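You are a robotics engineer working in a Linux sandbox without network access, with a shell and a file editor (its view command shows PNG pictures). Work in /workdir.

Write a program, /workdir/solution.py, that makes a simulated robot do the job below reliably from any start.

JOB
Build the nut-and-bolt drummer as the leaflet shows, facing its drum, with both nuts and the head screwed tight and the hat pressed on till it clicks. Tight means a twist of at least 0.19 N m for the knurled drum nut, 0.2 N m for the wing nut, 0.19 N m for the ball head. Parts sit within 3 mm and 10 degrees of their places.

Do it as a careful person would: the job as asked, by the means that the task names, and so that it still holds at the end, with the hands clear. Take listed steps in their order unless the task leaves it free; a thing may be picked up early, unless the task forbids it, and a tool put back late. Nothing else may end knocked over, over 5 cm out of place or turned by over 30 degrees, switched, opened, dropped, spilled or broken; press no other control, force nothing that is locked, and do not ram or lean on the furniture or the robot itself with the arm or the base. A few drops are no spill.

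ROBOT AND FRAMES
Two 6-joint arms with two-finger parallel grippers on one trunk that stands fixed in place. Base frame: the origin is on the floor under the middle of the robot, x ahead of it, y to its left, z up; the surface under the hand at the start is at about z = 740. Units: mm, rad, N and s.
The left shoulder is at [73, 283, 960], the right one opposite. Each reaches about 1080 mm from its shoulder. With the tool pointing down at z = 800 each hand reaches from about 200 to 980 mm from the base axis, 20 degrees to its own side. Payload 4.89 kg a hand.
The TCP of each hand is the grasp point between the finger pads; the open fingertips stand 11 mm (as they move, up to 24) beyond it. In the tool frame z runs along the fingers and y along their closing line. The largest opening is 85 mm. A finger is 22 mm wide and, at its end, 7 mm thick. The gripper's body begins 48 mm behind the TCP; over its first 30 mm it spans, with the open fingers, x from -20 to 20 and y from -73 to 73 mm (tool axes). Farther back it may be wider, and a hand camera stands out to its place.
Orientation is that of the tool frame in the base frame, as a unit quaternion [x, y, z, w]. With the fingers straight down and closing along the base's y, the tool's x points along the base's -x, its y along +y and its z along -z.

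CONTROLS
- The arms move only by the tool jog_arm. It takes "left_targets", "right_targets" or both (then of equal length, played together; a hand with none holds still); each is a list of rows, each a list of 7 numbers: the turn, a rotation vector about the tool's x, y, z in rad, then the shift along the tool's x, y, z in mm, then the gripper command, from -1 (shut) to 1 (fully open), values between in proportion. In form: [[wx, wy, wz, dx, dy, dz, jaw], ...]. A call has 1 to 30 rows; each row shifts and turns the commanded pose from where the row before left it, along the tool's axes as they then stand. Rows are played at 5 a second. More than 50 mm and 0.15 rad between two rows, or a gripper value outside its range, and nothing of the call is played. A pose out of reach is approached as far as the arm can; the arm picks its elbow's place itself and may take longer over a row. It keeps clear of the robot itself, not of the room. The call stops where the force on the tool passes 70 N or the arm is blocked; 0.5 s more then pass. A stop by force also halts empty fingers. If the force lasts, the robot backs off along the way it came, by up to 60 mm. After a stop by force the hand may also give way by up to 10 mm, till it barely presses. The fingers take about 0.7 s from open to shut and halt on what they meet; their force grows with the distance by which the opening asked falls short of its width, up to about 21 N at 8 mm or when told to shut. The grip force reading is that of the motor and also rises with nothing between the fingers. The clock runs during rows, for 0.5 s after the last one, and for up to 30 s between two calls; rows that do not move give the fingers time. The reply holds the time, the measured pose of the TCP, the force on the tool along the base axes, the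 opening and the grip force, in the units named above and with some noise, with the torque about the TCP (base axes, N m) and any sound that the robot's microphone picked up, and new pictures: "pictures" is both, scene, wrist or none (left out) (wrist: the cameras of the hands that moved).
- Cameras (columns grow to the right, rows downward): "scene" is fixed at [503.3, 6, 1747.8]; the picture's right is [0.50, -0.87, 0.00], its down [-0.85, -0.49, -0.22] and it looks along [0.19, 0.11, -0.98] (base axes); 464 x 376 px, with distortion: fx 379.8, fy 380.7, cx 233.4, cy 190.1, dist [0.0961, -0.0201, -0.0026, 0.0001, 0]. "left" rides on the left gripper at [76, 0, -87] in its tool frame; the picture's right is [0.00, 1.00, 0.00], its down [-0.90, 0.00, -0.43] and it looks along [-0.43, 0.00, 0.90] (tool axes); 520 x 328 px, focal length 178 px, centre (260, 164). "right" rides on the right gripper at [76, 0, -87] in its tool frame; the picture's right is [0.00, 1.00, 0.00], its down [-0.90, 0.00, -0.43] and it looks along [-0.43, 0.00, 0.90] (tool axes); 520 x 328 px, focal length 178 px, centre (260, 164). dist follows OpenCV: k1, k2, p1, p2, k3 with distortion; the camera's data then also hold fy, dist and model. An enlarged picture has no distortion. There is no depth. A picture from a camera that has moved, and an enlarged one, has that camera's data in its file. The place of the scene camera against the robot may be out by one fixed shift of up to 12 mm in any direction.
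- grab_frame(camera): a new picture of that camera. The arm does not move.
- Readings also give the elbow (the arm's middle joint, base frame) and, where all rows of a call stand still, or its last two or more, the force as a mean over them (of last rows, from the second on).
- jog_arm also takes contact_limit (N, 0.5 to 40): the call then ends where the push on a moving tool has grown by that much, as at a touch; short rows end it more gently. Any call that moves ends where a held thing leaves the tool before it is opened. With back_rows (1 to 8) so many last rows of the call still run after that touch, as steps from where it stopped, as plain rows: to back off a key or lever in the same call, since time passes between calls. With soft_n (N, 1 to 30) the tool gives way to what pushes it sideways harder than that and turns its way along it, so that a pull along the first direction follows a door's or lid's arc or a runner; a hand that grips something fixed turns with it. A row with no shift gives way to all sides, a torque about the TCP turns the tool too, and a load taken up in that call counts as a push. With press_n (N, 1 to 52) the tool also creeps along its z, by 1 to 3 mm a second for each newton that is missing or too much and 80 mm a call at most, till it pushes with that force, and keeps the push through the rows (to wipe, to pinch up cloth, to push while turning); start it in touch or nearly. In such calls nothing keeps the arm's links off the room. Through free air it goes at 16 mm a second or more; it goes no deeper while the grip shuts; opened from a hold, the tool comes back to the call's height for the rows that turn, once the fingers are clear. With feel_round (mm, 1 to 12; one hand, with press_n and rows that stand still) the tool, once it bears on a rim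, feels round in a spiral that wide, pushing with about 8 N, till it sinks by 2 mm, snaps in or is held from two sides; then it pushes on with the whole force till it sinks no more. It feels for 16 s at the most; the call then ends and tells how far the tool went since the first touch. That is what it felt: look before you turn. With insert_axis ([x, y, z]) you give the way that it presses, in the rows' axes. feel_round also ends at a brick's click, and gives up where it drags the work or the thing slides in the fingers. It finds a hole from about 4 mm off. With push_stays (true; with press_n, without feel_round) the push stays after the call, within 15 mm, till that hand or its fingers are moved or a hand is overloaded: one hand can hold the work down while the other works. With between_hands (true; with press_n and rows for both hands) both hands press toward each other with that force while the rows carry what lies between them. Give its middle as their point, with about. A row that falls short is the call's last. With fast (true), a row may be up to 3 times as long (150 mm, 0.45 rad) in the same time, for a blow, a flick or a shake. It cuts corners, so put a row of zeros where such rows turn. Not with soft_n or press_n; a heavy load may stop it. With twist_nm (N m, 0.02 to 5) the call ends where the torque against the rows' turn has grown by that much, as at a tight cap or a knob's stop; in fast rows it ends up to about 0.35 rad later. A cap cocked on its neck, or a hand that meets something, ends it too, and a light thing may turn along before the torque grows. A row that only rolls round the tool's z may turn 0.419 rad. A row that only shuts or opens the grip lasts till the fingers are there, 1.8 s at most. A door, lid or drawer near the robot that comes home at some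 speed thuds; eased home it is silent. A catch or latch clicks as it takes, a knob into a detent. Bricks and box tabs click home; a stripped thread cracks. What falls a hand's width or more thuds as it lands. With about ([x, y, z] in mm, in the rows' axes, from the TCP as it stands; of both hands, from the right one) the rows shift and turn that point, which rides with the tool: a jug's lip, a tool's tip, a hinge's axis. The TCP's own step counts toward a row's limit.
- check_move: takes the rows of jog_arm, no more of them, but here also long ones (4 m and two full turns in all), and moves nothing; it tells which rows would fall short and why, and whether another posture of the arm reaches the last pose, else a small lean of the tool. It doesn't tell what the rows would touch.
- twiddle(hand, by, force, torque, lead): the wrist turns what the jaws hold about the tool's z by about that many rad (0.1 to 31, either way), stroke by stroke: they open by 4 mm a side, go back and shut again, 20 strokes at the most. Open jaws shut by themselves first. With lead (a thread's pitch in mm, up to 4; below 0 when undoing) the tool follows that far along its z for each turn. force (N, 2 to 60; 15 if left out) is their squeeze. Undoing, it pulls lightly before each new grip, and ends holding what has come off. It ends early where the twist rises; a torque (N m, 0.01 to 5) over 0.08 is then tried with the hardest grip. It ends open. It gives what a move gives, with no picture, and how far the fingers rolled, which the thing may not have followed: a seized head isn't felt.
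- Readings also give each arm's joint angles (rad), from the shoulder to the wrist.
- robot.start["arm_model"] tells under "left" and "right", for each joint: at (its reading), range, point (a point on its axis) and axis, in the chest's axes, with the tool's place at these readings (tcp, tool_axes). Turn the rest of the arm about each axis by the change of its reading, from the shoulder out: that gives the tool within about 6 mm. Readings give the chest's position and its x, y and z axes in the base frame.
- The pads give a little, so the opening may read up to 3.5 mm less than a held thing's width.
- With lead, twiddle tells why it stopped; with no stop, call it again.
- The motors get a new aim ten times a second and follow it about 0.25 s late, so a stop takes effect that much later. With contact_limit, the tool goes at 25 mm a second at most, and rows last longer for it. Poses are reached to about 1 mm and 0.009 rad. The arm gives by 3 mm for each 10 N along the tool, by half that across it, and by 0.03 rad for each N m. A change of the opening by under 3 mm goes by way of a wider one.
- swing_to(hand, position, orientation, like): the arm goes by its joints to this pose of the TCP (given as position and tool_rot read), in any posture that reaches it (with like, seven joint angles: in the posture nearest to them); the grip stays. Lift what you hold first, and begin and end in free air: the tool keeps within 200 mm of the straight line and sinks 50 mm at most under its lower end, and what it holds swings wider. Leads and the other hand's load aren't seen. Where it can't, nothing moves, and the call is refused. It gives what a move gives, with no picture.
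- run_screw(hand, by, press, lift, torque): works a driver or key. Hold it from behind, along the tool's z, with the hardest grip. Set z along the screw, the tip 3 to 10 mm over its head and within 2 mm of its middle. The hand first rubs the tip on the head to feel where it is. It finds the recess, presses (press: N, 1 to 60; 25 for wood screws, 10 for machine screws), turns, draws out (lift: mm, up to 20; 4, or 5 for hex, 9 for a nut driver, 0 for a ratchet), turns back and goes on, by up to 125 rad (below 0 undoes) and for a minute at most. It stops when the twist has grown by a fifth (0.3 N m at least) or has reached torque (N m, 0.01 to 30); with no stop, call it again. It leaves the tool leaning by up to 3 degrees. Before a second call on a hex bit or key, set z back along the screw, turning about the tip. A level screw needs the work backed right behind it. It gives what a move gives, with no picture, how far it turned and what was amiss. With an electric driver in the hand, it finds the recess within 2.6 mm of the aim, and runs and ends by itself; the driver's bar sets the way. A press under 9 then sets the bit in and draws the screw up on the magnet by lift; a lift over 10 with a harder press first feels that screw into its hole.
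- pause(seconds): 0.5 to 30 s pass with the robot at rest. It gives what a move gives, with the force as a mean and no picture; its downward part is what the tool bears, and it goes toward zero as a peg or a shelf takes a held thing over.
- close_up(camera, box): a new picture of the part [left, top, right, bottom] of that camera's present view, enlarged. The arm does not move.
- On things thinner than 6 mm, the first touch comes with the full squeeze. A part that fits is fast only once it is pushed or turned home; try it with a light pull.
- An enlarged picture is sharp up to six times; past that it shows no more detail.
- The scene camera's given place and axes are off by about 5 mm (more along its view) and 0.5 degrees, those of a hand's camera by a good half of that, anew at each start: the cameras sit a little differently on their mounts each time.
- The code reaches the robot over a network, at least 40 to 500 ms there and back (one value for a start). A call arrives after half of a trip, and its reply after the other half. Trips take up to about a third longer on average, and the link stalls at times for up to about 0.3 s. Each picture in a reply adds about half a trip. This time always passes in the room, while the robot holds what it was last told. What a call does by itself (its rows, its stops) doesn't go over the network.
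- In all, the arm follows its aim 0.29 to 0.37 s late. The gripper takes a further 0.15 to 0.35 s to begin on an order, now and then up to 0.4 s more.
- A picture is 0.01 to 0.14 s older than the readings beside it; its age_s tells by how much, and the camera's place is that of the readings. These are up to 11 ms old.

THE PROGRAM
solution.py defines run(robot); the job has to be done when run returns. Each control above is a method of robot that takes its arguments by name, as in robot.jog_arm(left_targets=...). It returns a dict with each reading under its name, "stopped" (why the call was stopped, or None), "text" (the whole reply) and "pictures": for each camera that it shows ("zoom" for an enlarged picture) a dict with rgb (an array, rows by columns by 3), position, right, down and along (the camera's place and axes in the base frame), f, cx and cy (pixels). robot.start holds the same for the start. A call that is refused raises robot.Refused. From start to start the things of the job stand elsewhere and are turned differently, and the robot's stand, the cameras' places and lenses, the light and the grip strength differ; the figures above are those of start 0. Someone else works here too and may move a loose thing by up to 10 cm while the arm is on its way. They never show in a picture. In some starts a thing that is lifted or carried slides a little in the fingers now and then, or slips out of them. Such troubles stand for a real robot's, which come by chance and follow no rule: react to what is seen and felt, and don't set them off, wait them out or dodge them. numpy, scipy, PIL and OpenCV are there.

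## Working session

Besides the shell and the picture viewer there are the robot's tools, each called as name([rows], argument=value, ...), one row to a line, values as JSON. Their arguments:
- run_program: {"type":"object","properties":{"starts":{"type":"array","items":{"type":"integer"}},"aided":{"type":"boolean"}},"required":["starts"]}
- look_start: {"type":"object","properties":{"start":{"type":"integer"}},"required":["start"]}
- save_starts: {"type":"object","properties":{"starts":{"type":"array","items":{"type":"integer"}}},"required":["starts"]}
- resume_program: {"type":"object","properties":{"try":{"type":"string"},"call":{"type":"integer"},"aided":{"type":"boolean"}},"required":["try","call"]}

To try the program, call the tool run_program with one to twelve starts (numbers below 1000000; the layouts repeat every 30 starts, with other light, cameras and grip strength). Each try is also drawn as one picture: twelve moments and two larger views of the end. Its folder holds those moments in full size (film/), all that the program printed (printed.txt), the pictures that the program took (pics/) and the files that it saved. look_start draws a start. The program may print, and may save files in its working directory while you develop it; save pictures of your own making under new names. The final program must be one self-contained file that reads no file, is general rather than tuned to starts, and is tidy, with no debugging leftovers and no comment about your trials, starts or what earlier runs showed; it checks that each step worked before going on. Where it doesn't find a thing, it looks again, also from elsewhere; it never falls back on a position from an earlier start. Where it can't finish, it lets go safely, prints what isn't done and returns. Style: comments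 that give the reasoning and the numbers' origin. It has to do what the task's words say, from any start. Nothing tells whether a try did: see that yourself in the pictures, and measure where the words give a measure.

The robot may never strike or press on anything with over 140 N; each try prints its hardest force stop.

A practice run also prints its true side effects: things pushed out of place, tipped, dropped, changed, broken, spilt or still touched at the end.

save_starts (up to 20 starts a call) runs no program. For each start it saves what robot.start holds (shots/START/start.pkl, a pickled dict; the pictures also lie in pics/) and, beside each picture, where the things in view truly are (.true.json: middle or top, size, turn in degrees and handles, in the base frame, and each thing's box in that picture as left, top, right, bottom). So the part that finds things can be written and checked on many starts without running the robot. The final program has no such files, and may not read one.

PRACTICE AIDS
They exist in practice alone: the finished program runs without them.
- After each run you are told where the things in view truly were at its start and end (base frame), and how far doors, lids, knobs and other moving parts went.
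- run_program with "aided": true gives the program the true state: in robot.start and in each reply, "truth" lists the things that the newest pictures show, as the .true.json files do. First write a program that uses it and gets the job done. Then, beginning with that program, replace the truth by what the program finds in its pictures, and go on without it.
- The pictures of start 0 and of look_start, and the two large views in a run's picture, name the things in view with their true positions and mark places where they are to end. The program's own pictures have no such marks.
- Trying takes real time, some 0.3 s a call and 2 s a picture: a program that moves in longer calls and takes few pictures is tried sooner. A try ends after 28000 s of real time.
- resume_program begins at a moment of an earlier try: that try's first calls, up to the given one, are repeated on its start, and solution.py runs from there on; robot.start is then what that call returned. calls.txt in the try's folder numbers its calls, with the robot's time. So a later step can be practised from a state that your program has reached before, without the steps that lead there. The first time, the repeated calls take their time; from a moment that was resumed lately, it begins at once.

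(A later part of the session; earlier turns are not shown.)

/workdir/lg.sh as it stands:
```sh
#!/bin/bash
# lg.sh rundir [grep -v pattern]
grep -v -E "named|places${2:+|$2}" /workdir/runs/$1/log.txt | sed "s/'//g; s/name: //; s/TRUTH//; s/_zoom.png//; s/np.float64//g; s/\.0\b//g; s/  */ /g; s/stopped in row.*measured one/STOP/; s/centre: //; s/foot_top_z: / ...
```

run_program(starts=[3,4,8,12,14,19], aided=true)

```text
start 3: the program ran to its end; ended at 1441 s after 928 calls; force stops 1, the hardest at 91 N; side effects: dr base tipped; picture: runs/020_start3/film.png
truly, at the start (base frame, mm): copper drum middle [754.0, 53.0, 769.0], turned 59.0 degrees; drum skin middle [620.0, -305.0, 764.0], turned -90.0 degrees; cymbal tube middle [700.0, -220.0, 786.0], turned -90.0 degrees; cymbal middle [705.0, -305.0, 765.0], turned -90.0 degrees; long stool nut middle [573.0, -17.0, 765.0], turned -117.0 degrees; leg piece middle [623.0, 116.0, 759.0], turned 165.0 degrees; body spring middle [824.0, -25.0, 759.0], turned 10.0 degrees; arm piece middle [751.0, 184.0, 757.0], turned -45.0 degrees; knurled drum nut middle [795.0, 113.0, 758.0], turned -178.0 degrees; wing nut middle [767.0, -30.0, 760.0], turned 23.0 degrees; ball head middle [634.0, 218.0, 767.0], turned -57.0 degrees; hat middle [818.0, -260.0, 756.0], turned -100.0 degrees; folded blue t-shirt middle [670.0, -528.0, 771.0], turned -89.0 degrees; folded blue t-shirt middle [678.0, -523.0, 750.0], turned -91.0 degrees; drummer base middle [645.0, -70.0, 804.0], turned -90.0 degrees; green work mat middle [690.0, -70.0, 767.0], turned -90.0 degrees
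truly, at the end (base frame, mm): copper drum middle [539.0, 254.0, 781.0], turned -50.0 degrees; drum skin middle [539.0, 267.0, 796.0], turned 143.0 degrees; cymbal tube middle [700.0, -220.0, 786.0], turned -90.0 degrees; cymbal middle [705.0, -305.0, 765.0], turned -90.0 degrees; long stool nut middle [573.0, -17.0, 765.0], turned -117.0 degrees; leg piece middle [623.0, 116.0, 759.0], turned 165.0 degrees; body spring middle [824.0, -25.0, 759.0], turned 10.0 degrees; arm piece middle [751.0, 184.0, 757.0], turned -45.0 degrees; knurled drum nut middle [539.0, 275.0, 807.0], turned 176.0 degrees; wing nut middle [767.0, -30.0, 760.0], turned 23.0 degrees; ball head middle [636.0, 218.0, 767.0], turned -59.0 degrees; hat middle [819.0, -260.0, 755.0], turned -101.0 degrees; folded blue t-shirt middle [670.0, -528.0, 771.0], turned -89.0 degrees; red t-shirt middle [693.0, 402.0, 779.0], its own corners (two of the hem, then the upper outer ends) [[719.0, 341.0, 745.0], [672.0, 392.0, 745.0], [704.0, 513.0, 745.0], [732.0, 427.0, 745.0]], the middle of its top edge [714.0, 419.0, 821.0], 17% lying open; folded blue t-shirt middle [678.0, -523.0, 750.0], turned -91.0 degrees; white basket middle [680.0, 421.0, 770.0], turned -90.0 degrees
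copper drum: in place
drum skin: in place
knurled drum nut: the right hand was stopped in row 2 (right hand): the force on the tool passed its limit at 91 N (the readings are from after the stop); the commanded pose is now the measured one; looking again
FAILED

start 4: the program ran to its end; ended at 938 s after 621 calls; force stops 0; side effects: none; picture: runs/020_start4/film.png
truly, at the start (base frame, mm): copper drum middle [629.0, 51.0, 758.0], turned -151.0 degrees; drum skin middle [720.0, -105.0, 764.0], turned -90.0 degrees; cymbal tube middle [800.0, -20.0, 786.0], turned -90.0 degrees; cymbal middle [805.0, -105.0, 765.0], turned -90.0 degrees; long stool nut middle [629.0, 370.0, 754.0], turned -178.0 degrees; leg piece middle [885.0, 308.0, 759.0], turned -7.0 degrees; body spring middle [821.0, 221.0, 770.0], turned 125.0 degrees; arm piece middle [606.0, 150.0, 746.0], turned -136.0 degrees; knurled drum nut middle [812.0, 82.0, 758.0], turned -143.0 degrees; wing nut middle [925.0, -102.0, 749.0], turned 95.0 degrees; ball head middle [883.0, 387.0, 767.0], turned 57.0 degrees; hat middle [760.0, 244.0, 758.0], turned 12.0 degrees; folded blue t-shirt middle [770.0, -328.0, 771.0], turned -89.0 degrees; folded blue t-shirt middle [778.0, -323.0, 750.0], turned -91.0 degrees; drummer base middle [745.0, 130.0, 804.0], turned -90.0 degrees; green work mat middle [790.0, 130.0, 767.0], turned -90.0 degrees
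truly, at the end (base frame, mm): copper drum middle [746.0, 118.0, 777.0], turned 154.0 degrees; drum skin middle [746.0, 117.0, 796.0], turned -46.0 degrees; cymbal tube middle [744.0, 69.0, 794.0], turned -19.0 degrees; cymbal middle [841.0, 59.0, 753.0], turned 87.0 degrees; long stool nut middle [629.0, 370.0, 754.0], turned -178.0 degrees; leg piece middle [885.0, 308.0, 759.0], turned -7.0 degrees; body spring middle [821.0, 221.0, 770.0], turned 125.0 degrees; arm piece middle [606.0, 150.0, 746.0], turned -136.0 degrees; knurled drum nut middle [745.0, 117.0, 805.0], turned -109.0 degrees; wing nut middle [925.0, -102.0, 749.0], turned 95.0 degrees; ball head middle [883.0, 387.0, 767.0], turned 57.0 degrees; hat middle [760.0, 244.0, 758.0], turned 11.0 degrees
copper drum: in place
drum skin: in place
knurled drum nut: in place
cymbal tube: in place
cymbal: the fingers are 38 mm apart, not 48; looking again
cymbal: the fingers are 38 mm apart, not 48; looking again
cymbal: the fingers are 39 mm apart, not 48; looking again
cymbal: the fingers are 37 mm apart, not 48; looking again
cymbal: the fingers are 38 mm apart, not 48; looking again
cymbal: the fingers are 38 mm apart, not 48; looking again
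cymbal: the fingers are 39 mm apart, not 48; looking again
cymbal: the fingers are 40 mm apart, not 48; looking again
cymbal: the fingers are 39 mm apart, not 48; looking again
cymbal: the fingers are 38 mm apart, not 48; looking again
FAILED

start 8: the program ran to its end; ended at 1485 s after 873 calls; force stops 0; side effects: none; picture: runs/020_start8/film.png
truly, at the start (base frame, mm): copper drum middle [632.0, -152.0, 769.0], turned -117.0 degrees; drum skin middle [670.0, -255.0, 764.0], turned -90.0 degrees; cymbal tube middle [750.0, -170.0, 786.0], turned -90.0 degrees; cymbal middle [755.0, -255.0, 765.0], turned -90.0 degrees; long stool nut middle [802.0, 49.0, 765.0], turned 36.0 degrees; leg piece middle [598.0, 198.0, 752.0], turned -85.0 degrees; body spring middle [724.0, 294.0, 759.0], turned -167.0 degrees; arm piece middle [812.0, 209.0, 757.0], turned -164.0 degrees; knurled drum nut middle [603.0, -20.0, 747.0], turned -76.0 degrees; wing nut middle [600.0, -306.0, 746.0], turned 103.0 degrees; ball head middle [629.0, 51.0, 767.0], turned -92.0 degrees; hat middle [830.0, -148.0, 758.0], turned -103.0 degrees; drummer base middle [695.0, -20.0, 804.0], turned -90.0 degrees; green work mat middle [740.0, -20.0, 767.0], turned -90.0 degrees
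truly, at the end (base frame, mm): copper drum middle [692.0, -29.0, 777.0], turned -73.0 degrees; drum skin middle [692.0, -29.0, 796.0], turned -130.0 degrees; cymbal tube middle [689.0, -76.0, 794.0], turned 5.0 degrees; cymbal middle [645.0, 104.0, 753.0], turned 107.0 degrees; long stool nut middle [802.0, 49.0, 765.0], turned 36.0 degrees; leg piece middle [598.0, 198.0, 752.0], turned -85.0 degrees; body spring middle [724.0, 294.0, 759.0], turned -167.0 degrees; arm piece middle [812.0, 210.0, 757.0], turned -164.0 degrees; knurled drum nut middle [692.0, -29.0, 805.0], turned -67.0 degrees; wing nut middle [600.0, -306.0, 746.0], turned 103.0 degrees; ball head middle [629.0, 51.0, 767.0], turned -92.0 degrees; hat middle [830.0, -148.0, 758.0], turned -103.0 degrees; folded blue t-shirt middle [720.0, -478.0, 771.0], turned -89.0 degrees; red t-shirt middle [737.0, 447.0, 779.0], its own corners (two of the hem, then the upper outer ends) [[763.0, 386.0, 745.0], [716.0, 437.0, 745.0], [749.0, 554.0, 745.0], [778.0, 471.0, 745.0]], the middle of its top edge [756.0, 462.0, 823.0], 17% lying open; white basket middle [725.0, 465.0, 770.0], turned -90.0 degrees; folded blue t-shirt middle [728.0, -473.0, 750.0], turned -91.0 degrees
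copper drum: in place
drum skin: in place
knurled drum nut: the fingers are 15 mm apart, not 24; looking again
knurled drum nut: the fingers are 14 mm apart, not 24; looking again
knurled drum nut: the fingers are 14 mm apart, not 24; looking again
knurled drum nut: in place
cymbal tube: it has shifted too far in the fingers; looking again
cymbal tube: in place
cymbal: the fingers are 40 mm apart, not 48; looking again
cymbal: the fingers are 37 mm apart, not 48; looking again
cymbal: the fingers are 39 mm apart, not 48; looking again
cymbal: the fingers are 39 mm apart, not 48; looking again
cymbal: the fingers are 39 mm apart, not 48; looking again
cymbal: the fingers are 39 mm apart, not 48; looking again
cymbal: the fingers are 39 mm apart, not 48; looking again
cymbal: the fingers are 39 mm apart, not 48; looking again
cymbal: the fingers are 38 mm apart, not 48; looking again
FAILED

start 12: the program ran to its end; ended at 943 s after 645 calls; force stops 0; side effects: none; picture: runs/020_start12/film.png
truly, at the start (base frame, mm): copper drum middle [746.0, 95.0, 769.0], turned 15.0 degrees; drum skin middle [620.0, -155.0, 764.0], turned -90.0 degrees; cymbal tube middle [700.0, -70.0, 786.0], turned -90.0 degrees; cymbal middle [705.0, -155.0, 765.0], turned -90.0 degrees; long stool nut middle [521.0, -26.0, 754.0], turned -113.0 degrees; leg piece middle [545.0, 278.0, 748.0], turned -98.0 degrees; body spring middle [627.0, 213.0, 770.0], turned 16.0 degrees; arm piece middle [773.0, 200.0, 757.0], turned 3.0 degrees; knurled drum nut middle [539.0, 178.0, 747.0], turned -93.0 degrees; wing nut middle [550.0, -105.0, 749.0], turned -167.0 degrees; ball head middle [785.0, 364.0, 767.0], turned -105.0 degrees; hat middle [771.0, 260.0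, 758.0], turned 87.0 degrees; folded blue t-shirt middle [670.0, -378.0, 771.0], turned -89.0 degrees; folded blue t-shirt middle [678.0, -373.0, 750.0], turned -91.0 degrees; red t-shirt middle [687.0, 547.0, 779.0], its own corners (two of the hem, then the upper outer ends) [[713.0, 486.0, 745.0], [666.0, 537.0, 745.0], [699.0, 654.0, 745.0], [728.0, 571.0, 745.0]], the middle of its top edge [706.0, 562.0, 823.0], 17% lying open; white basket middle [675.0, 565.0, 770.0], turned -90.0 degrees
truly, at the end (base frame, mm): copper drum middle [646.0, 69.0, 777.0], turned 63.0 degrees; drum skin middle [647.0, 69.0, 796.0], turned -133.0 degrees; cymbal tube middle [645.0, 20.0, 794.0], turned -131.0 degrees; cymbal middle [649.0, -92.0, 753.0], turned -21.0 degrees; long stool nut middle [521.0, -26.0, 754.0], turned -113.0 degrees; leg piece middle [545.0, 278.0, 748.0], turned -98.0 degrees; body spring middle [627.0, 213.0, 770.0], turned 16.0 degrees; arm piece middle [773.0, 200.0, 757.0], turned 3.0 degrees; knurled drum nut middle [647.0, 69.0, 805.0], turned -25.0 degrees; wing nut middle [550.0, -105.0, 749.0], turned -167.0 degrees; ball head middle [785.0, 364.0, 767.0], turned -105.0 degrees; hat middle [771.0, 260.0, 758.0], turned 87.0 degrees; red t-shirt middle [687.0, 547.0, 779.0], its own corners (two of the hem, then the upper outer ends) [[713.0, 486.0, 745.0], [666.0, 537.0, 745.0], [699.0, 654.0, 745.0], [728.0, 571.0, 745.0]], the middle of its top edge [706.0, 562.0, 823.0], 17% lying open; folded blue t-shirt middle [670.0, -378.0, 771.0], turned -89.0 degrees; white basket middle [675.0, 565.0, 770.0], turned -90.0 degrees; folded blue t-shirt middle [678.0, -373.0, 750.0], turned -91.0 degrees
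copper drum: in place
drum skin: in place
knurled drum nut: in place
cymbal tube: in place
cymbal: the fingers are 38 mm apart, not 48; looking again
cymbal: the fingers are 0 mm apart, not 8; looking again
cymbal: the fingers are 40 mm apart, not 48; looking again
cymbal: the fingers are 39 mm apart, not 48; looking again
cymbal: the fingers are 40 mm apart, not 48; looking again
cymbal: the fingers are 37 mm apart, not 48; looking again
cymbal: the fingers are 38 mm apart, not 48; looking again
cymbal: the fingers are 39 mm apart, not 48; looking again
cymbal: the fingers are 39 mm apart, not 48; looking again
cymbal: the fingers are 38 mm apart, not 48; looking again
FAILED

start 14: the program ran to its end; ended at 1057 s after 721 calls; force stops 0; side effects: none; picture: runs/020_start14/film.png
truly, at the start (base frame, mm): copper drum middle [489.0, -142.0, 758.0], turned 59.0 degrees; drum skin middle [570.0, -255.0, 764.0], turned -90.0 degrees; cymbal tube middle [650.0, -170.0, 786.0], turned -90.0 degrees; cymbal middle [655.0, -255.0, 765.0], turned -90.0 degrees; long stool nut middle [492.0, 154.0, 754.0], turned -95.0 degrees; leg piece middle [523.0, 264.0, 753.0], turned -161.0 degrees; body spring middle [495.0, 58.0, 749.0], turned 76.0 degrees; arm piece middle [651.0, 127.0, 757.0], turned -167.0 degrees; knurled drum nut middle [475.0, 35.0, 747.0], turned 59.0 degrees; wing nut middle [658.0, -118.0, 760.0], turned 69.0 degrees; ball head middle [756.0, -6.0, 767.0], turned 90.0 degrees; hat middle [728.0, -270.0, 758.0], turned -14.0 degrees; folded blue t-shirt middle [620.0, -478.0, 771.0], turned -89.0 degrees; folded blue t-shirt middle [628.0, -473.0, 750.0], turned -91.0 degrees; red t-shirt middle [637.0, 447.0, 779.0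], its own corners (two of the hem, then the upper outer ends) [[663.0, 386.0, 745.0], [616.0, 437.0, 745.0], [649.0, 554.0, 745.0], [677.0, 471.0, 745.0]], the middle of its top edge [656.0, 463.0, 823.0], 17% lying open; drummer base middle [595.0, -20.0, 804.0], turned -90.0 degrees
truly, at the end (base frame, mm): copper drum middle [592.0, -33.0, 777.0], turned -5.0 degrees; drum skin middle [593.0, -33.0, 796.0], turned -152.0 degrees; cymbal tube middle [580.0, -79.0, 794.0], turned -143.0 degrees; cymbal middle [585.0, 133.0, 753.0], turned -165.0 degrees; long stool nut middle [492.0, 154.0, 754.0], turned -95.0 degrees; leg piece middle [524.0, 264.0, 753.0], turned -161.0 degrees; body spring middle [495.0, 58.0, 749.0], turned 76.0 degrees; arm piece middle [654.0, 127.0, 757.0], turned -168.0 degrees; knurled drum nut middle [592.0, -33.0, 805.0], turned 66.0 degrees; wing nut middle [658.0, -117.0, 760.0], turned 69.0 degrees; ball head middle [756.0, -5.0, 767.0], turned 90.0 degrees; hat middle [728.0, -269.0, 758.0], turned -14.0 degrees; folded blue t-shirt middle [620.0, -478.0, 771.0], turned -89.0 degrees; red t-shirt middle [637.0, 447.0, 779.0], its own corners (two of the hem, then the upper outer ends) [[663.0, 386.0, 745.0], [616.0, 437.0, 745.0], [649.0, 554.0, 745.0], [677.0, 471.0, 745.0]], the middle of its top edge [656.0, 463.0, 823.0], 17% lying open; white basket middle [625.0, 465.0, 770.0], turned -90.0 degrees; folded blue t-shirt middle [628.0, -473.0, 750.0], turned -91.0 degrees
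copper drum: it no longer lies where it was measured; looking again
copper drum: in place
drum skin: in place
knurled drum nut: in place
cymbal tube: in place
cymbal: the fingers are 39 mm apart, not 48; looking again
cymbal: the fingers are 39 mm apart, not 48; looking again
cymbal: the fingers are 39 mm apart, not 48; looking again
cymbal: the fingers are 0 mm apart, not 8; looking again
cymbal: the fingers are 0 mm apart, not 8; looking again
cymbal: the fingers are 39 mm apart, not 48; looking again
cymbal: the fingers are 39 mm apart, not 48; looking again
cymbal: the fingers are 40 mm apart, not 48; looking again
cymbal: the fingers are 39 mm apart, not 48; looking again
cymbal: the fingers are 38 mm apart, not 48; looking again
FAILED

start 19: the program ran to its end; ended at 1207 s after 812 calls; force stops 0; side effects: none; picture: runs/020_start19/film.png
truly, at the start (base frame, mm): copper drum middle [549.0, -170.0, 764.0], turned 59.0 degrees; drum skin middle [620.0, -205.0, 764.0], turned -90.0 degrees; cymbal tube middle [700.0, -120.0, 786.0], turned -90.0 degrees; cymbal middle [705.0, -205.0, 765.0], turned -90.0 degrees; long stool nut middle [538.0, -74.0, 752.0], turned -90.0 degrees; leg piece middle [550.0, 102.0, 754.0], turned 14.0 degrees; body spring middle [836.0, 171.0, 758.0], turned 39.0 degrees; arm piece middle [764.0, 299.0, 756.0], turned 78.0 degrees; knurled drum nut middle [730.0, 133.0, 758.0], turned 139.0 degrees; wing nut middle [741.0, 191.0, 760.0], turned 64.0 degrees; ball head middle [600.0, 163.0, 767.0], turned -102.0 degrees; hat middle [658.0, 239.0, 758.0], turned 107.0 degrees; folded blue t-shirt middle [670.0, -428.0, 771.0], turned -89.0 degrees; folded blue t-shirt middle [678.0, -423.0, 750.0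], turned -91.0 degrees; drummer base middle [645.0, 30.0, 804.0], turned -90.0 degrees; teal t-shirt middle [908.0, -437.0, 779.0], its own corners (two of the hem, then the upper outer ends) [[882.0, -376.0, 745.0], [929.0, -427.0, 745.0], [896.0, -544.0, 745.0], [867.0, -461.0, 745.0]], the middle of its top edge [889.0, -452.0, 823.0], 17% lying open
truly, at the end (base frame, mm): copper drum middle [648.0, 18.0, 777.0], turned -11.0 degrees; drum skin middle [648.0, 18.0, 796.0], turned -127.0 degrees; cymbal tube middle [649.0, -31.0, 794.0], turned -155.0 degrees; cymbal middle [747.0, 27.0, 753.0], turned -88.0 degrees; long stool nut middle [538.0, -74.0, 752.0], turned -90.0 degrees; leg piece middle [550.0, 102.0, 754.0], turned 15.0 degrees; body spring middle [836.0, 171.0, 758.0], turned 39.0 degrees; arm piece middle [764.0, 299.0, 756.0], turned 78.0 degrees; knurled drum nut middle [648.0, 18.0, 805.0], turned 169.0 degrees; wing nut middle [741.0, 191.0, 760.0], turned 64.0 degrees; ball head middle [600.0, 163.0, 767.0], turned -102.0 degrees; hat middle [658.0, 239.0, 758.0], turned 107.0 degrees; red t-shirt middle [687.0, 497.0, 779.0], its own corners (two of the hem, then the upper outer ends) [[713.0, 436.0, 745.0], [666.0, 487.0, 745.0], [699.0, 604.0, 745.0], [728.0, 521.0, 745.0]], the middle of its top edge [706.0, 512.0, 823.0], 17% lying open; folded blue t-shirt middle [670.0, -428.0, 771.0], turned -89.0 degrees; white basket middle [675.0, 515.0, 770.0], turned -90.0 degrees; folded blue t-shirt middle [678.0, -423.0, 750.0], turned -91.0 degrees
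copper drum: in place
drum skin: in place
knurled drum nut: in place
cymbal tube: in place
cymbal: it won't go down its post; looking again
cymbal: the fingers are 38 mm apart, not 48; looking again
cymbal: the fingers are 39 mm apart, not 48; looking again
cymbal: the fingers are 39 mm apart, not 48; looking again
cymbal: the fingers are 38 mm apart, not 48; looking again
cymbal: the fingers are 39 mm apart, not 48; looking again
cymbal: the fingers are 38 mm apart, not 48; looking again
cymbal: the fingers are 35 mm apart, not 48; looking again
cymbal: the fingers are 35 mm apart, not 48; looking again
cymbal: the fingers are 38 mm apart, not 48; looking again
FAILED
```

```bash
cd /workdir && ./lg.sh 020_start3 "base [0-9]" | sed -n '/SAVED 2/,$p' | cut -c1-150 | head -24;  for s in 4 19; do ./lg.sh 020_start$s "base [0-9]" | sed -n '/SAVED 4/,$p' | cut -c1-170 | head -12; done
```

```text
 642 SAVED 2 322
 655 inspect knurled drum nut 0.41 [795.59 113. 757.82] [-0.04 -0.22 0.25] 3
 656 plan right 1.58 24.4 34.4 final True lean 3 0 tip [0. 0. 3.] goal [644.98 -82.02 797.89]
 661 last look 370 0.51 [-0.16 -0.03 -0.17]
 677 held 376 [0.48 0.48 0.45] tool shift [ 0.22 -0.04 0.24] turn [-0. 1.15 0.18]
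 682 held 378 [0.49 0.49 0.46] tool shift [ 0. -0.06 0.15] turn [-0.01 1.24 0.19]
 688 hover 0 [0.05 0.12 9.76] [0.08 0.24 0.13]
 719 first turn 5.6 None [-0.4 -0.92 4.76] [-0.3 -0.5 -0.1]
 721 {knurled drum nut, [645, -82, 810], yaw: 40, tilt: 0, [803, 817]}
 726 pull 1.6999999999999997 [-0.46 -0.94 4.76] [ 0. 0.6 -3.3]
 727 {knurled drum nut, [645, -82, 810], yaw: 40, tilt: 0, [803, 817]}
 727 {drummer base, [645, -70, 804], yaw: -90, tilt: 0, [751, 857]}
 761 held 394 [0.54 0.51 0.48] tool shift [0.01 0.03 0.19] turn [0.01 1.58 0.03]
 779 hover 1 [1.37 0.12 8.98] [-0.01 -0.4 -0.09]
 814 first turn 5.4 None [0.06 1.85 4.78] [-0.7 0.8 -3.8]
 815 {knurled drum nut, [647, -82, 810], yaw: 39, tilt: 0, [803, 817]}
 820 pull 0.20000000000000018 [0.24 2.21 5.48] [ 0.8 0.2 -6.8]
 822 {knurled drum nut, [647, -82, 811], yaw: 39, tilt: 0, [804, 818]}
 822 {drummer base, [647, -70, 805], yaw: -90, tilt: 0, [752, 858]}
 856 held 415 [0.48 0.46 0.48] tool shift [-0.45 -0.28 0.12] turn [-0.02 1.61 -0.02]
 874 hover 2 [ 0.86 -0.76 9.34] [ 0.06 -0.44 0.04]
 914 first turn 5.2 None [-0.02 -0.1 4.65] [-3.9 -1.5 1.1]
 916 {knurled drum nut, [645, -82, 810], yaw: 38, tilt: 0, [803, 817]}
 921 pull -1.2999999999999998 [0.17 1.01 4.95] [ 0.9 -1.4 -5.9]
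 861 SAVED 4 424
 874 inspect cymbal 0.78 [ 805.2 -104.9 762.53] [ 0.02 -0.13 0.86] 180
 875 plan left 7.27 48 58 final False lean 45 54 tip [-0. -8.84 0.85] goal [708.54 -12.26 775.36]
 881 last look 477 0.79 [-0.06 -0.22 -0.1 ]
 896 held 482 [0.67 0.64 0.56] tool shift [-0.17 -0.15 -0.05] turn [-0.02 0.24 0.23]
 901 set down [ 0.2 0.67 -0.8 ] [-0.3 -0.3 1.1]
 918 inspect cymbal 0.41 [699.95 -30.95 758.91] [-10.19 -21.55 -15.9 ] 0
 918 plan left 2.03 48 58 final True lean 0 0 tip [ 0. 0. -1.] goal [742.97 69.2 826.56]
 923 last look 497 0.73 [-0.1 -0.36 0.05]
 930 MISHAP cymbal the fingers are 38 mm apart, not 48
 942 inspect cymbal 0.77 [700.05 -31.11 754.7 ] [ 0.09 -0.16 -4.2 ] 180
 942 plan left 12.05 48 53 final False lean 45 55 tip [-1.65 -6.15 -1.62] goal [830.99 42.12 775.43]
 1080 SAVED 4 478
 1095 inspect cymbal 0.8 [ 704.74 -204.97 761.55] [-0.58 0.19 -0.17] 180
 1096 plan left 7.27 48 58 final False lean 45 54 tip [-0. -8.84 0.85] goal [740.43 1.86 774.18]
 1102 last look 536 0.75 [-0.02 0.14 0.02]
 1119 held 541 [0.65 0.62 0.14] tool shift [-0.1 0.01 -0.06] turn [ 0.01 -1.21 -0.06]
 1126 set down [-0.14 0.08 1.01] [ 0.2 -0.9 0.1]
 1144 inspect cymbal 0.48 [746.94 22.89 757.76] [ 8.06 23.13 -17.68] 1
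 1144 plan left 2.14 48 58 final True lean 0 0 tip [-1.55 5.8 -1. ] goal [644.87 -29.91 825.79]
 1148 last look 555 0.7 [0.15 0.12 0.12]
 1162 held 561 [0.58 0.55 0.52] tool shift [ 0.05 -0.22 0.05] turn [ 0.21 0.47 -0.01]
 1166 held 563 [0.6 0.57 0.52] tool shift [-0.18 0.2 -0.17] turn [ 0.15 -0.23 -0.01]
 1181 hover 0 [ 0.24 -0.52 11.05] [ 0.12 -0.09 -0.2 ]
```

```bash
cd /workdir && grep -h "jog_arm r 5 " runs/020_start3/calls.log | cut -c1-330 | head -5; grep -i -m3 "mean" runs/00[2-8]*/printed.txt runs/00[2-8]*/*.log 2>/dev/null | cut -c1-300 | head -5; python3 - <<'E'
import re,glob,numpy as np
for f in sorted(glob.glob('runs/0[12][07]_*/calls.log')):
    F=[];
    for l in open(f):
        m=re.search(r' jog_arm (.) (\d+) .* o ([\d.]+) .* F (\[.*?\])',l)
        if m and float(m[3])>80: F.append([int(m[2]),m[1]=='r',*eval(m[4])])
    F=np.array(F)
    if len(F)>50: print(f[5:16],[(F[F[:,1]==s,4].mean().round(2),F[F[:,1]==s,4].std().round(2)) for s in(0,1)].__repr__().replace('np.float64',''))
E
```

```text
122 t 162.2 jog_arm r 5  p [732.0, -433.9, 921.4] o 85.1 0.1 F [-0.3, -0.6, 0.4] M [-0.06, -0.01, 0.0] q [-0.257, 0.449, 0.0, 1.644, 2.217, 1.475, -0.175] 
128 t 172.5 jog_arm r 5  p [724.2, -388.7, 925.2] o 85.1 0.1 F [-0.2, 0.2, -0.6] M [0.01, 0.02, 0.0] q [-0.187, 0.429, 0.0, 1.662, 2.218, 1.487, -0.112] 
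290 t 422.5 jog_arm r 5  p [623.1, -306.3, 806.9] o 54.3 0.1 F [-0.5, -0.9, 0.9] M [0.04, 0.0, -0.02] q [-0.038, 0.475, 0.0, 1.925, 2.396, 1.567, -0.024] 
337 t 489.2 jog_arm r 5 {'contact_limit': 4.0} p [645.9, -80.9, 835.6] o 24.4 34.2 F [0.4, 0.3, 0.0] M [0.0, 0.0, -0.01] q [0.319, 0.611, 0.0, 1.592, 2.213, 1.555, -1.211] 
342 t 493.4 jog_arm r 5  p [645.1, -82.7, 836.8] o 24.4 34.4 F [-0.3, 0.0, -1.6] M [-0.03, -0.01, -0.02] q [0.307, 0.604, 0.0, 1.604, 2.22, 1.527, -1.222] 
runs/008_start0/printed.txt:    for direction in THREE_SIDES if self.face(np.mean(places, 0), direction, distance)]
010_start1/ [((-0.03), (0.42)), ((nan), (nan))]
017_start0/ [((0.12), (0.48)), ((-0.0), (0.52))]
017_start11 [((-0.03), (0.52)), ((0.08), (0.51))]
017_start17 [((-0.05), (0.49)), ((0.04), (0.54))]
017_start2/ [((-0.05), (0.44)), ((0.1), (0.56))]
017_start6/ [((0.01), (0.5)), ((-0.08), (0.46))]
017_start9/ [((0.01), (0.51)), ((-0.01), (0.56))]
020_start12 [((0.07), (0.47)), ((-0.02), (0.54))]
020_start14 [((0.0), (0.52)), ((0.09), (0.45))]
020_start19 [((-0.03), (0.48)), ((-0.02), (0.46))]
020_start3/ [((0.08), (0.53)), ((-0.04), (0.52))]
020_start4/ [((0.05), (0.47)), ((0.07), (0.42))]
020_start8/ [((-0.06), (0.44)), ((-0.04), (0.61))]<stdin>:8: RuntimeWarning: Mean of empty slice.
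numpy/_core/_methods.py:144: RuntimeWarning: invalid value encountered in scalar divide
  ret = ret.dtype.type(ret / rcount)
numpy/_core/_methods.py:222: RuntimeWarning: Degrees of freedom <= 0 for slice
  ret = _var(a, axis=axis, dtype=dtype, out=out, ddof=ddof,
numpy/_core/_methods.py:180: RuntimeWarning: invalid value encountered in divide
  arrmean = um.true_divide(arrmean, div, out=arrmean,
numpy/_core/_methods.py:214: RuntimeWarning: invalid value encountered in scalar divide
  ret = ret.dtype.type(ret / rcount)
```

```bash
cd /workdir && ./lg.sh 020_start8 "base [0-9]|stroke" | sed -n '/SAVED 2/,/SAVED 4/p' | cut -c1-150 | grep -v "^ *[0-9]* {" | head -44;  ./lg.sh 020_start19 "base [0-9]" | sed -n '/SAVED 4/,$p' | cut -c1-120 | sed -n 12,19p
```

```text
 687 SAVED 2 338
 698 inspect knurled drum nut 0.38 [602.76 -19.96 747.48] [0.36 0.39 0.29] 3
 699 plan right 1.72 24.4 34.4 final True lean 3 0 tip [ 0. 0. 11.6] goal [694.61 -32.27 798.43]
 704 last look 391 0.45 [-0.08 -0.02 -0.15]
 711 MISHAP knurled drum nut the fingers are 15 mm apart, not 24
 723 inspect knurled drum nut 0.38 [604.05 -19.81 747.14] [ 1.29 0.14 -0.34] 3
 723 plan right 1.73 24.4 34.4 final True lean 2 0 tip [ 0. 0. 11.6] goal [694.61 -32.27 798.43]
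 728 last look 405 0.47 [-0.1 0.12 -0.16]
 737 MISHAP knurled drum nut the fingers are 14 mm apart, not 24
 748 inspect knurled drum nut 0.37 [604.95 -21.61 747.25] [ 0.9 -1.79 0.11] 3
 749 plan right 2.53 24.4 34.4 final True lean 3 0 tip [ 0. 0. 11.6] goal [694.61 -32.27 798.43]
 754 last look 420 0.49 [-0.15 0.07 -0.19]
 765 MISHAP knurled drum nut the fingers are 14 mm apart, not 24
 784 inspect knurled drum nut 0.37 [604.31 -24.3 746.31] [-0.64 -2.7 -0.93] 2
 784 plan left 4.02 24.4 29.4 final True lean 1 0 tip [ 0. 0. 11.6] goal [694.61 -32.27 798.43]
 790 last look 437 0.53 [-0.08 0.09 -0.2 ]
 803 held 442 [0.48 0.45 0.42] tool shift [-0.17 0.14 0.09] turn [-0.01 0.04 0.09]
 807 held 445 [0.45 0.42 0.39] tool shift [0.12 0.13 0.12] turn [0. 0.45 0.07]
 820 hover 0 [ 0.32 -0.27 8.88] [ 0.17 -0.11 0.07]
 851 first turn 4.5 None [0.13 0.96 3.87] [ 0.2 -0.5 -3.5]
 857 pull 5.8 [0.13 0.88 3.87] [ 0.7 0.5 -6. ]
 889 on post 469 0.51 [-0.08 0.08 4.38] [ 1.51 0.85 12.59]
 1207 on post 552 0.47 [ 0.16 -0.11 -1.11] [-1.61 -0.94 8.42]
 1208 SAVED 3 507
 1224 inspect cymbal tube 0.67 [ 749.89 -170.33 786.17] [ 0.03 -0.07 0.03] 0
 1225 plan right 0.37 12 22 final True lean 0 0 tip [ 0. 0. 22.] goal [694.05 -78.72 759.41]
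 1230 last look 569 0.66 [0.13 0.31 0.04]
 1249 held 574 [0.21 0.2 0.04] tool shift [-0.14 -0.1 -0.1 ] turn [ 0.13 0.5 -0.01]
 1255 held 576 [0.12 0.18 0.11] tool shift [ 1.16 -0.27 0.27] turn [-0.14 -1.28 -0.02]
 1266 held 579 [0.17 0.13 0.14] tool shift [ 0.01 -0.08 -0.04] turn [ 0.04 0.45 -0.01]
 1270 set down [-0.32 0.69 14.48] [ 0.2 0.1 -0.1]
 1276 MISHAP cymbal tube it has shifted too far in the fingers
 1291 inspect cymbal tube 0.72 [656.14 119.79 786.09] [ -3.2 -0.23 -13.94] 0
 1291 plan right 0.37 12 22 final True lean 0 0 tip [ 0. 0. 22.] goal [694.05 -78.72 759.41]
 1297 last look 593 0.71 [ 0.07 -0.16 0.04]
 1312 held 598 [0.71 0.68 0.65] tool shift [-0.03 -0.05 0.01] turn [-0.03 0.59 0. ]
 1316 held 600 [0.69 0.66 0.62] tool shift [ 0.37 -0.07 0.15] turn [ 0.01 -0.06 0. ]
 1321 hover 0 [ 0.16 0.07 80.65] [-0.13 0.17 0.21]
 1326 peck 79 [-0.19 0.18 78.75] [-3.8 -1.7 7.8]
 1331 held 606 [0.69 0.66 0.63] tool shift [-0.51 -0.12 -0.2 ] turn [-0.14 0.78 0.03]
 1348 hover 1 [-0.08 -0.18 78.99] [-0.02 -0.38 -0.09]
 1353 peck 79 [-0.03 -0.05 78.98] [0.1 0.8 0.3]
 1357 held 615 [0.7 0.67 0.64] tool shift [-0.06 0.22 0.03] turn [-0.02 -0.01 0. ]
 1366 hover 2 [ 0.08 -0.02 80.45] [-0.05 -0.26 -0.15]
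 1181 hover 0 [ 0.24 -0.52 11.05] [ 0.12 -0.09 -0.2 ]
 1185 peck 9 [-0.06 -0.32 7.75] [-0.9 1.4 6. ]
 1190 held 574 [0.63 0.6 0.57] tool shift [ 0.15 -0.13 0.2 ] turn [ 0.16 0.43 -0.01]
 1200 hover 1 [-0.21 0.13 10.32] [-0.01 0.07 0.34]
 1205 peck 9 [0.31 0.17 7.11] [-2.4 0. 6.2]
 1210 held 582 [0.63 0.6 0.57] tool shift [-0.47 -0.04 -0.21] turn [ 0.1 -0.45 -0.01]
 1224 hover 2 [-0.05 0.3 12.28] [-0.1 -0.06 0.26]
 1229 peck 9 [0.04 0.5 7.28] [-1.4 -0.6 7.9]
```

```bash
cd /workdir && ls && wc -l src/*.py && cat build.sh
```

```text
__pycache__
bak
build.sh
cl.sh
dev
lg.sh
mont.py
pics
runs
shots
solution.py
src
start0
    89 src/a_geometry.py
   226 src/b_shape.py
   207 src/c_parts.py
   210 src/d_vision.py
   117 src/d_z_search.py
   364 src/e_arm.py
   141 src/f_bench.py
   226 src/g_grasp.py
   222 src/h_scout.py
   232 src/i_handle.py
   156 src/j_build.py
  2190 total
#!/bin/bash
# usage: build.sh [extra dev files]; no args = final program (lines ending in #DEV are dropped)
cd /workdir; if [ $# -gt 0 ]; then echo 'import os; os.environ["OPENBLAS_NUM_THREADS"]="1"' > solution.py; cat src/*.py "$@" >> solution.py; else cat src/*.py | grep -v '#DEV$' > solution.py; fi
python3 -m py_compile solution.py; date
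```

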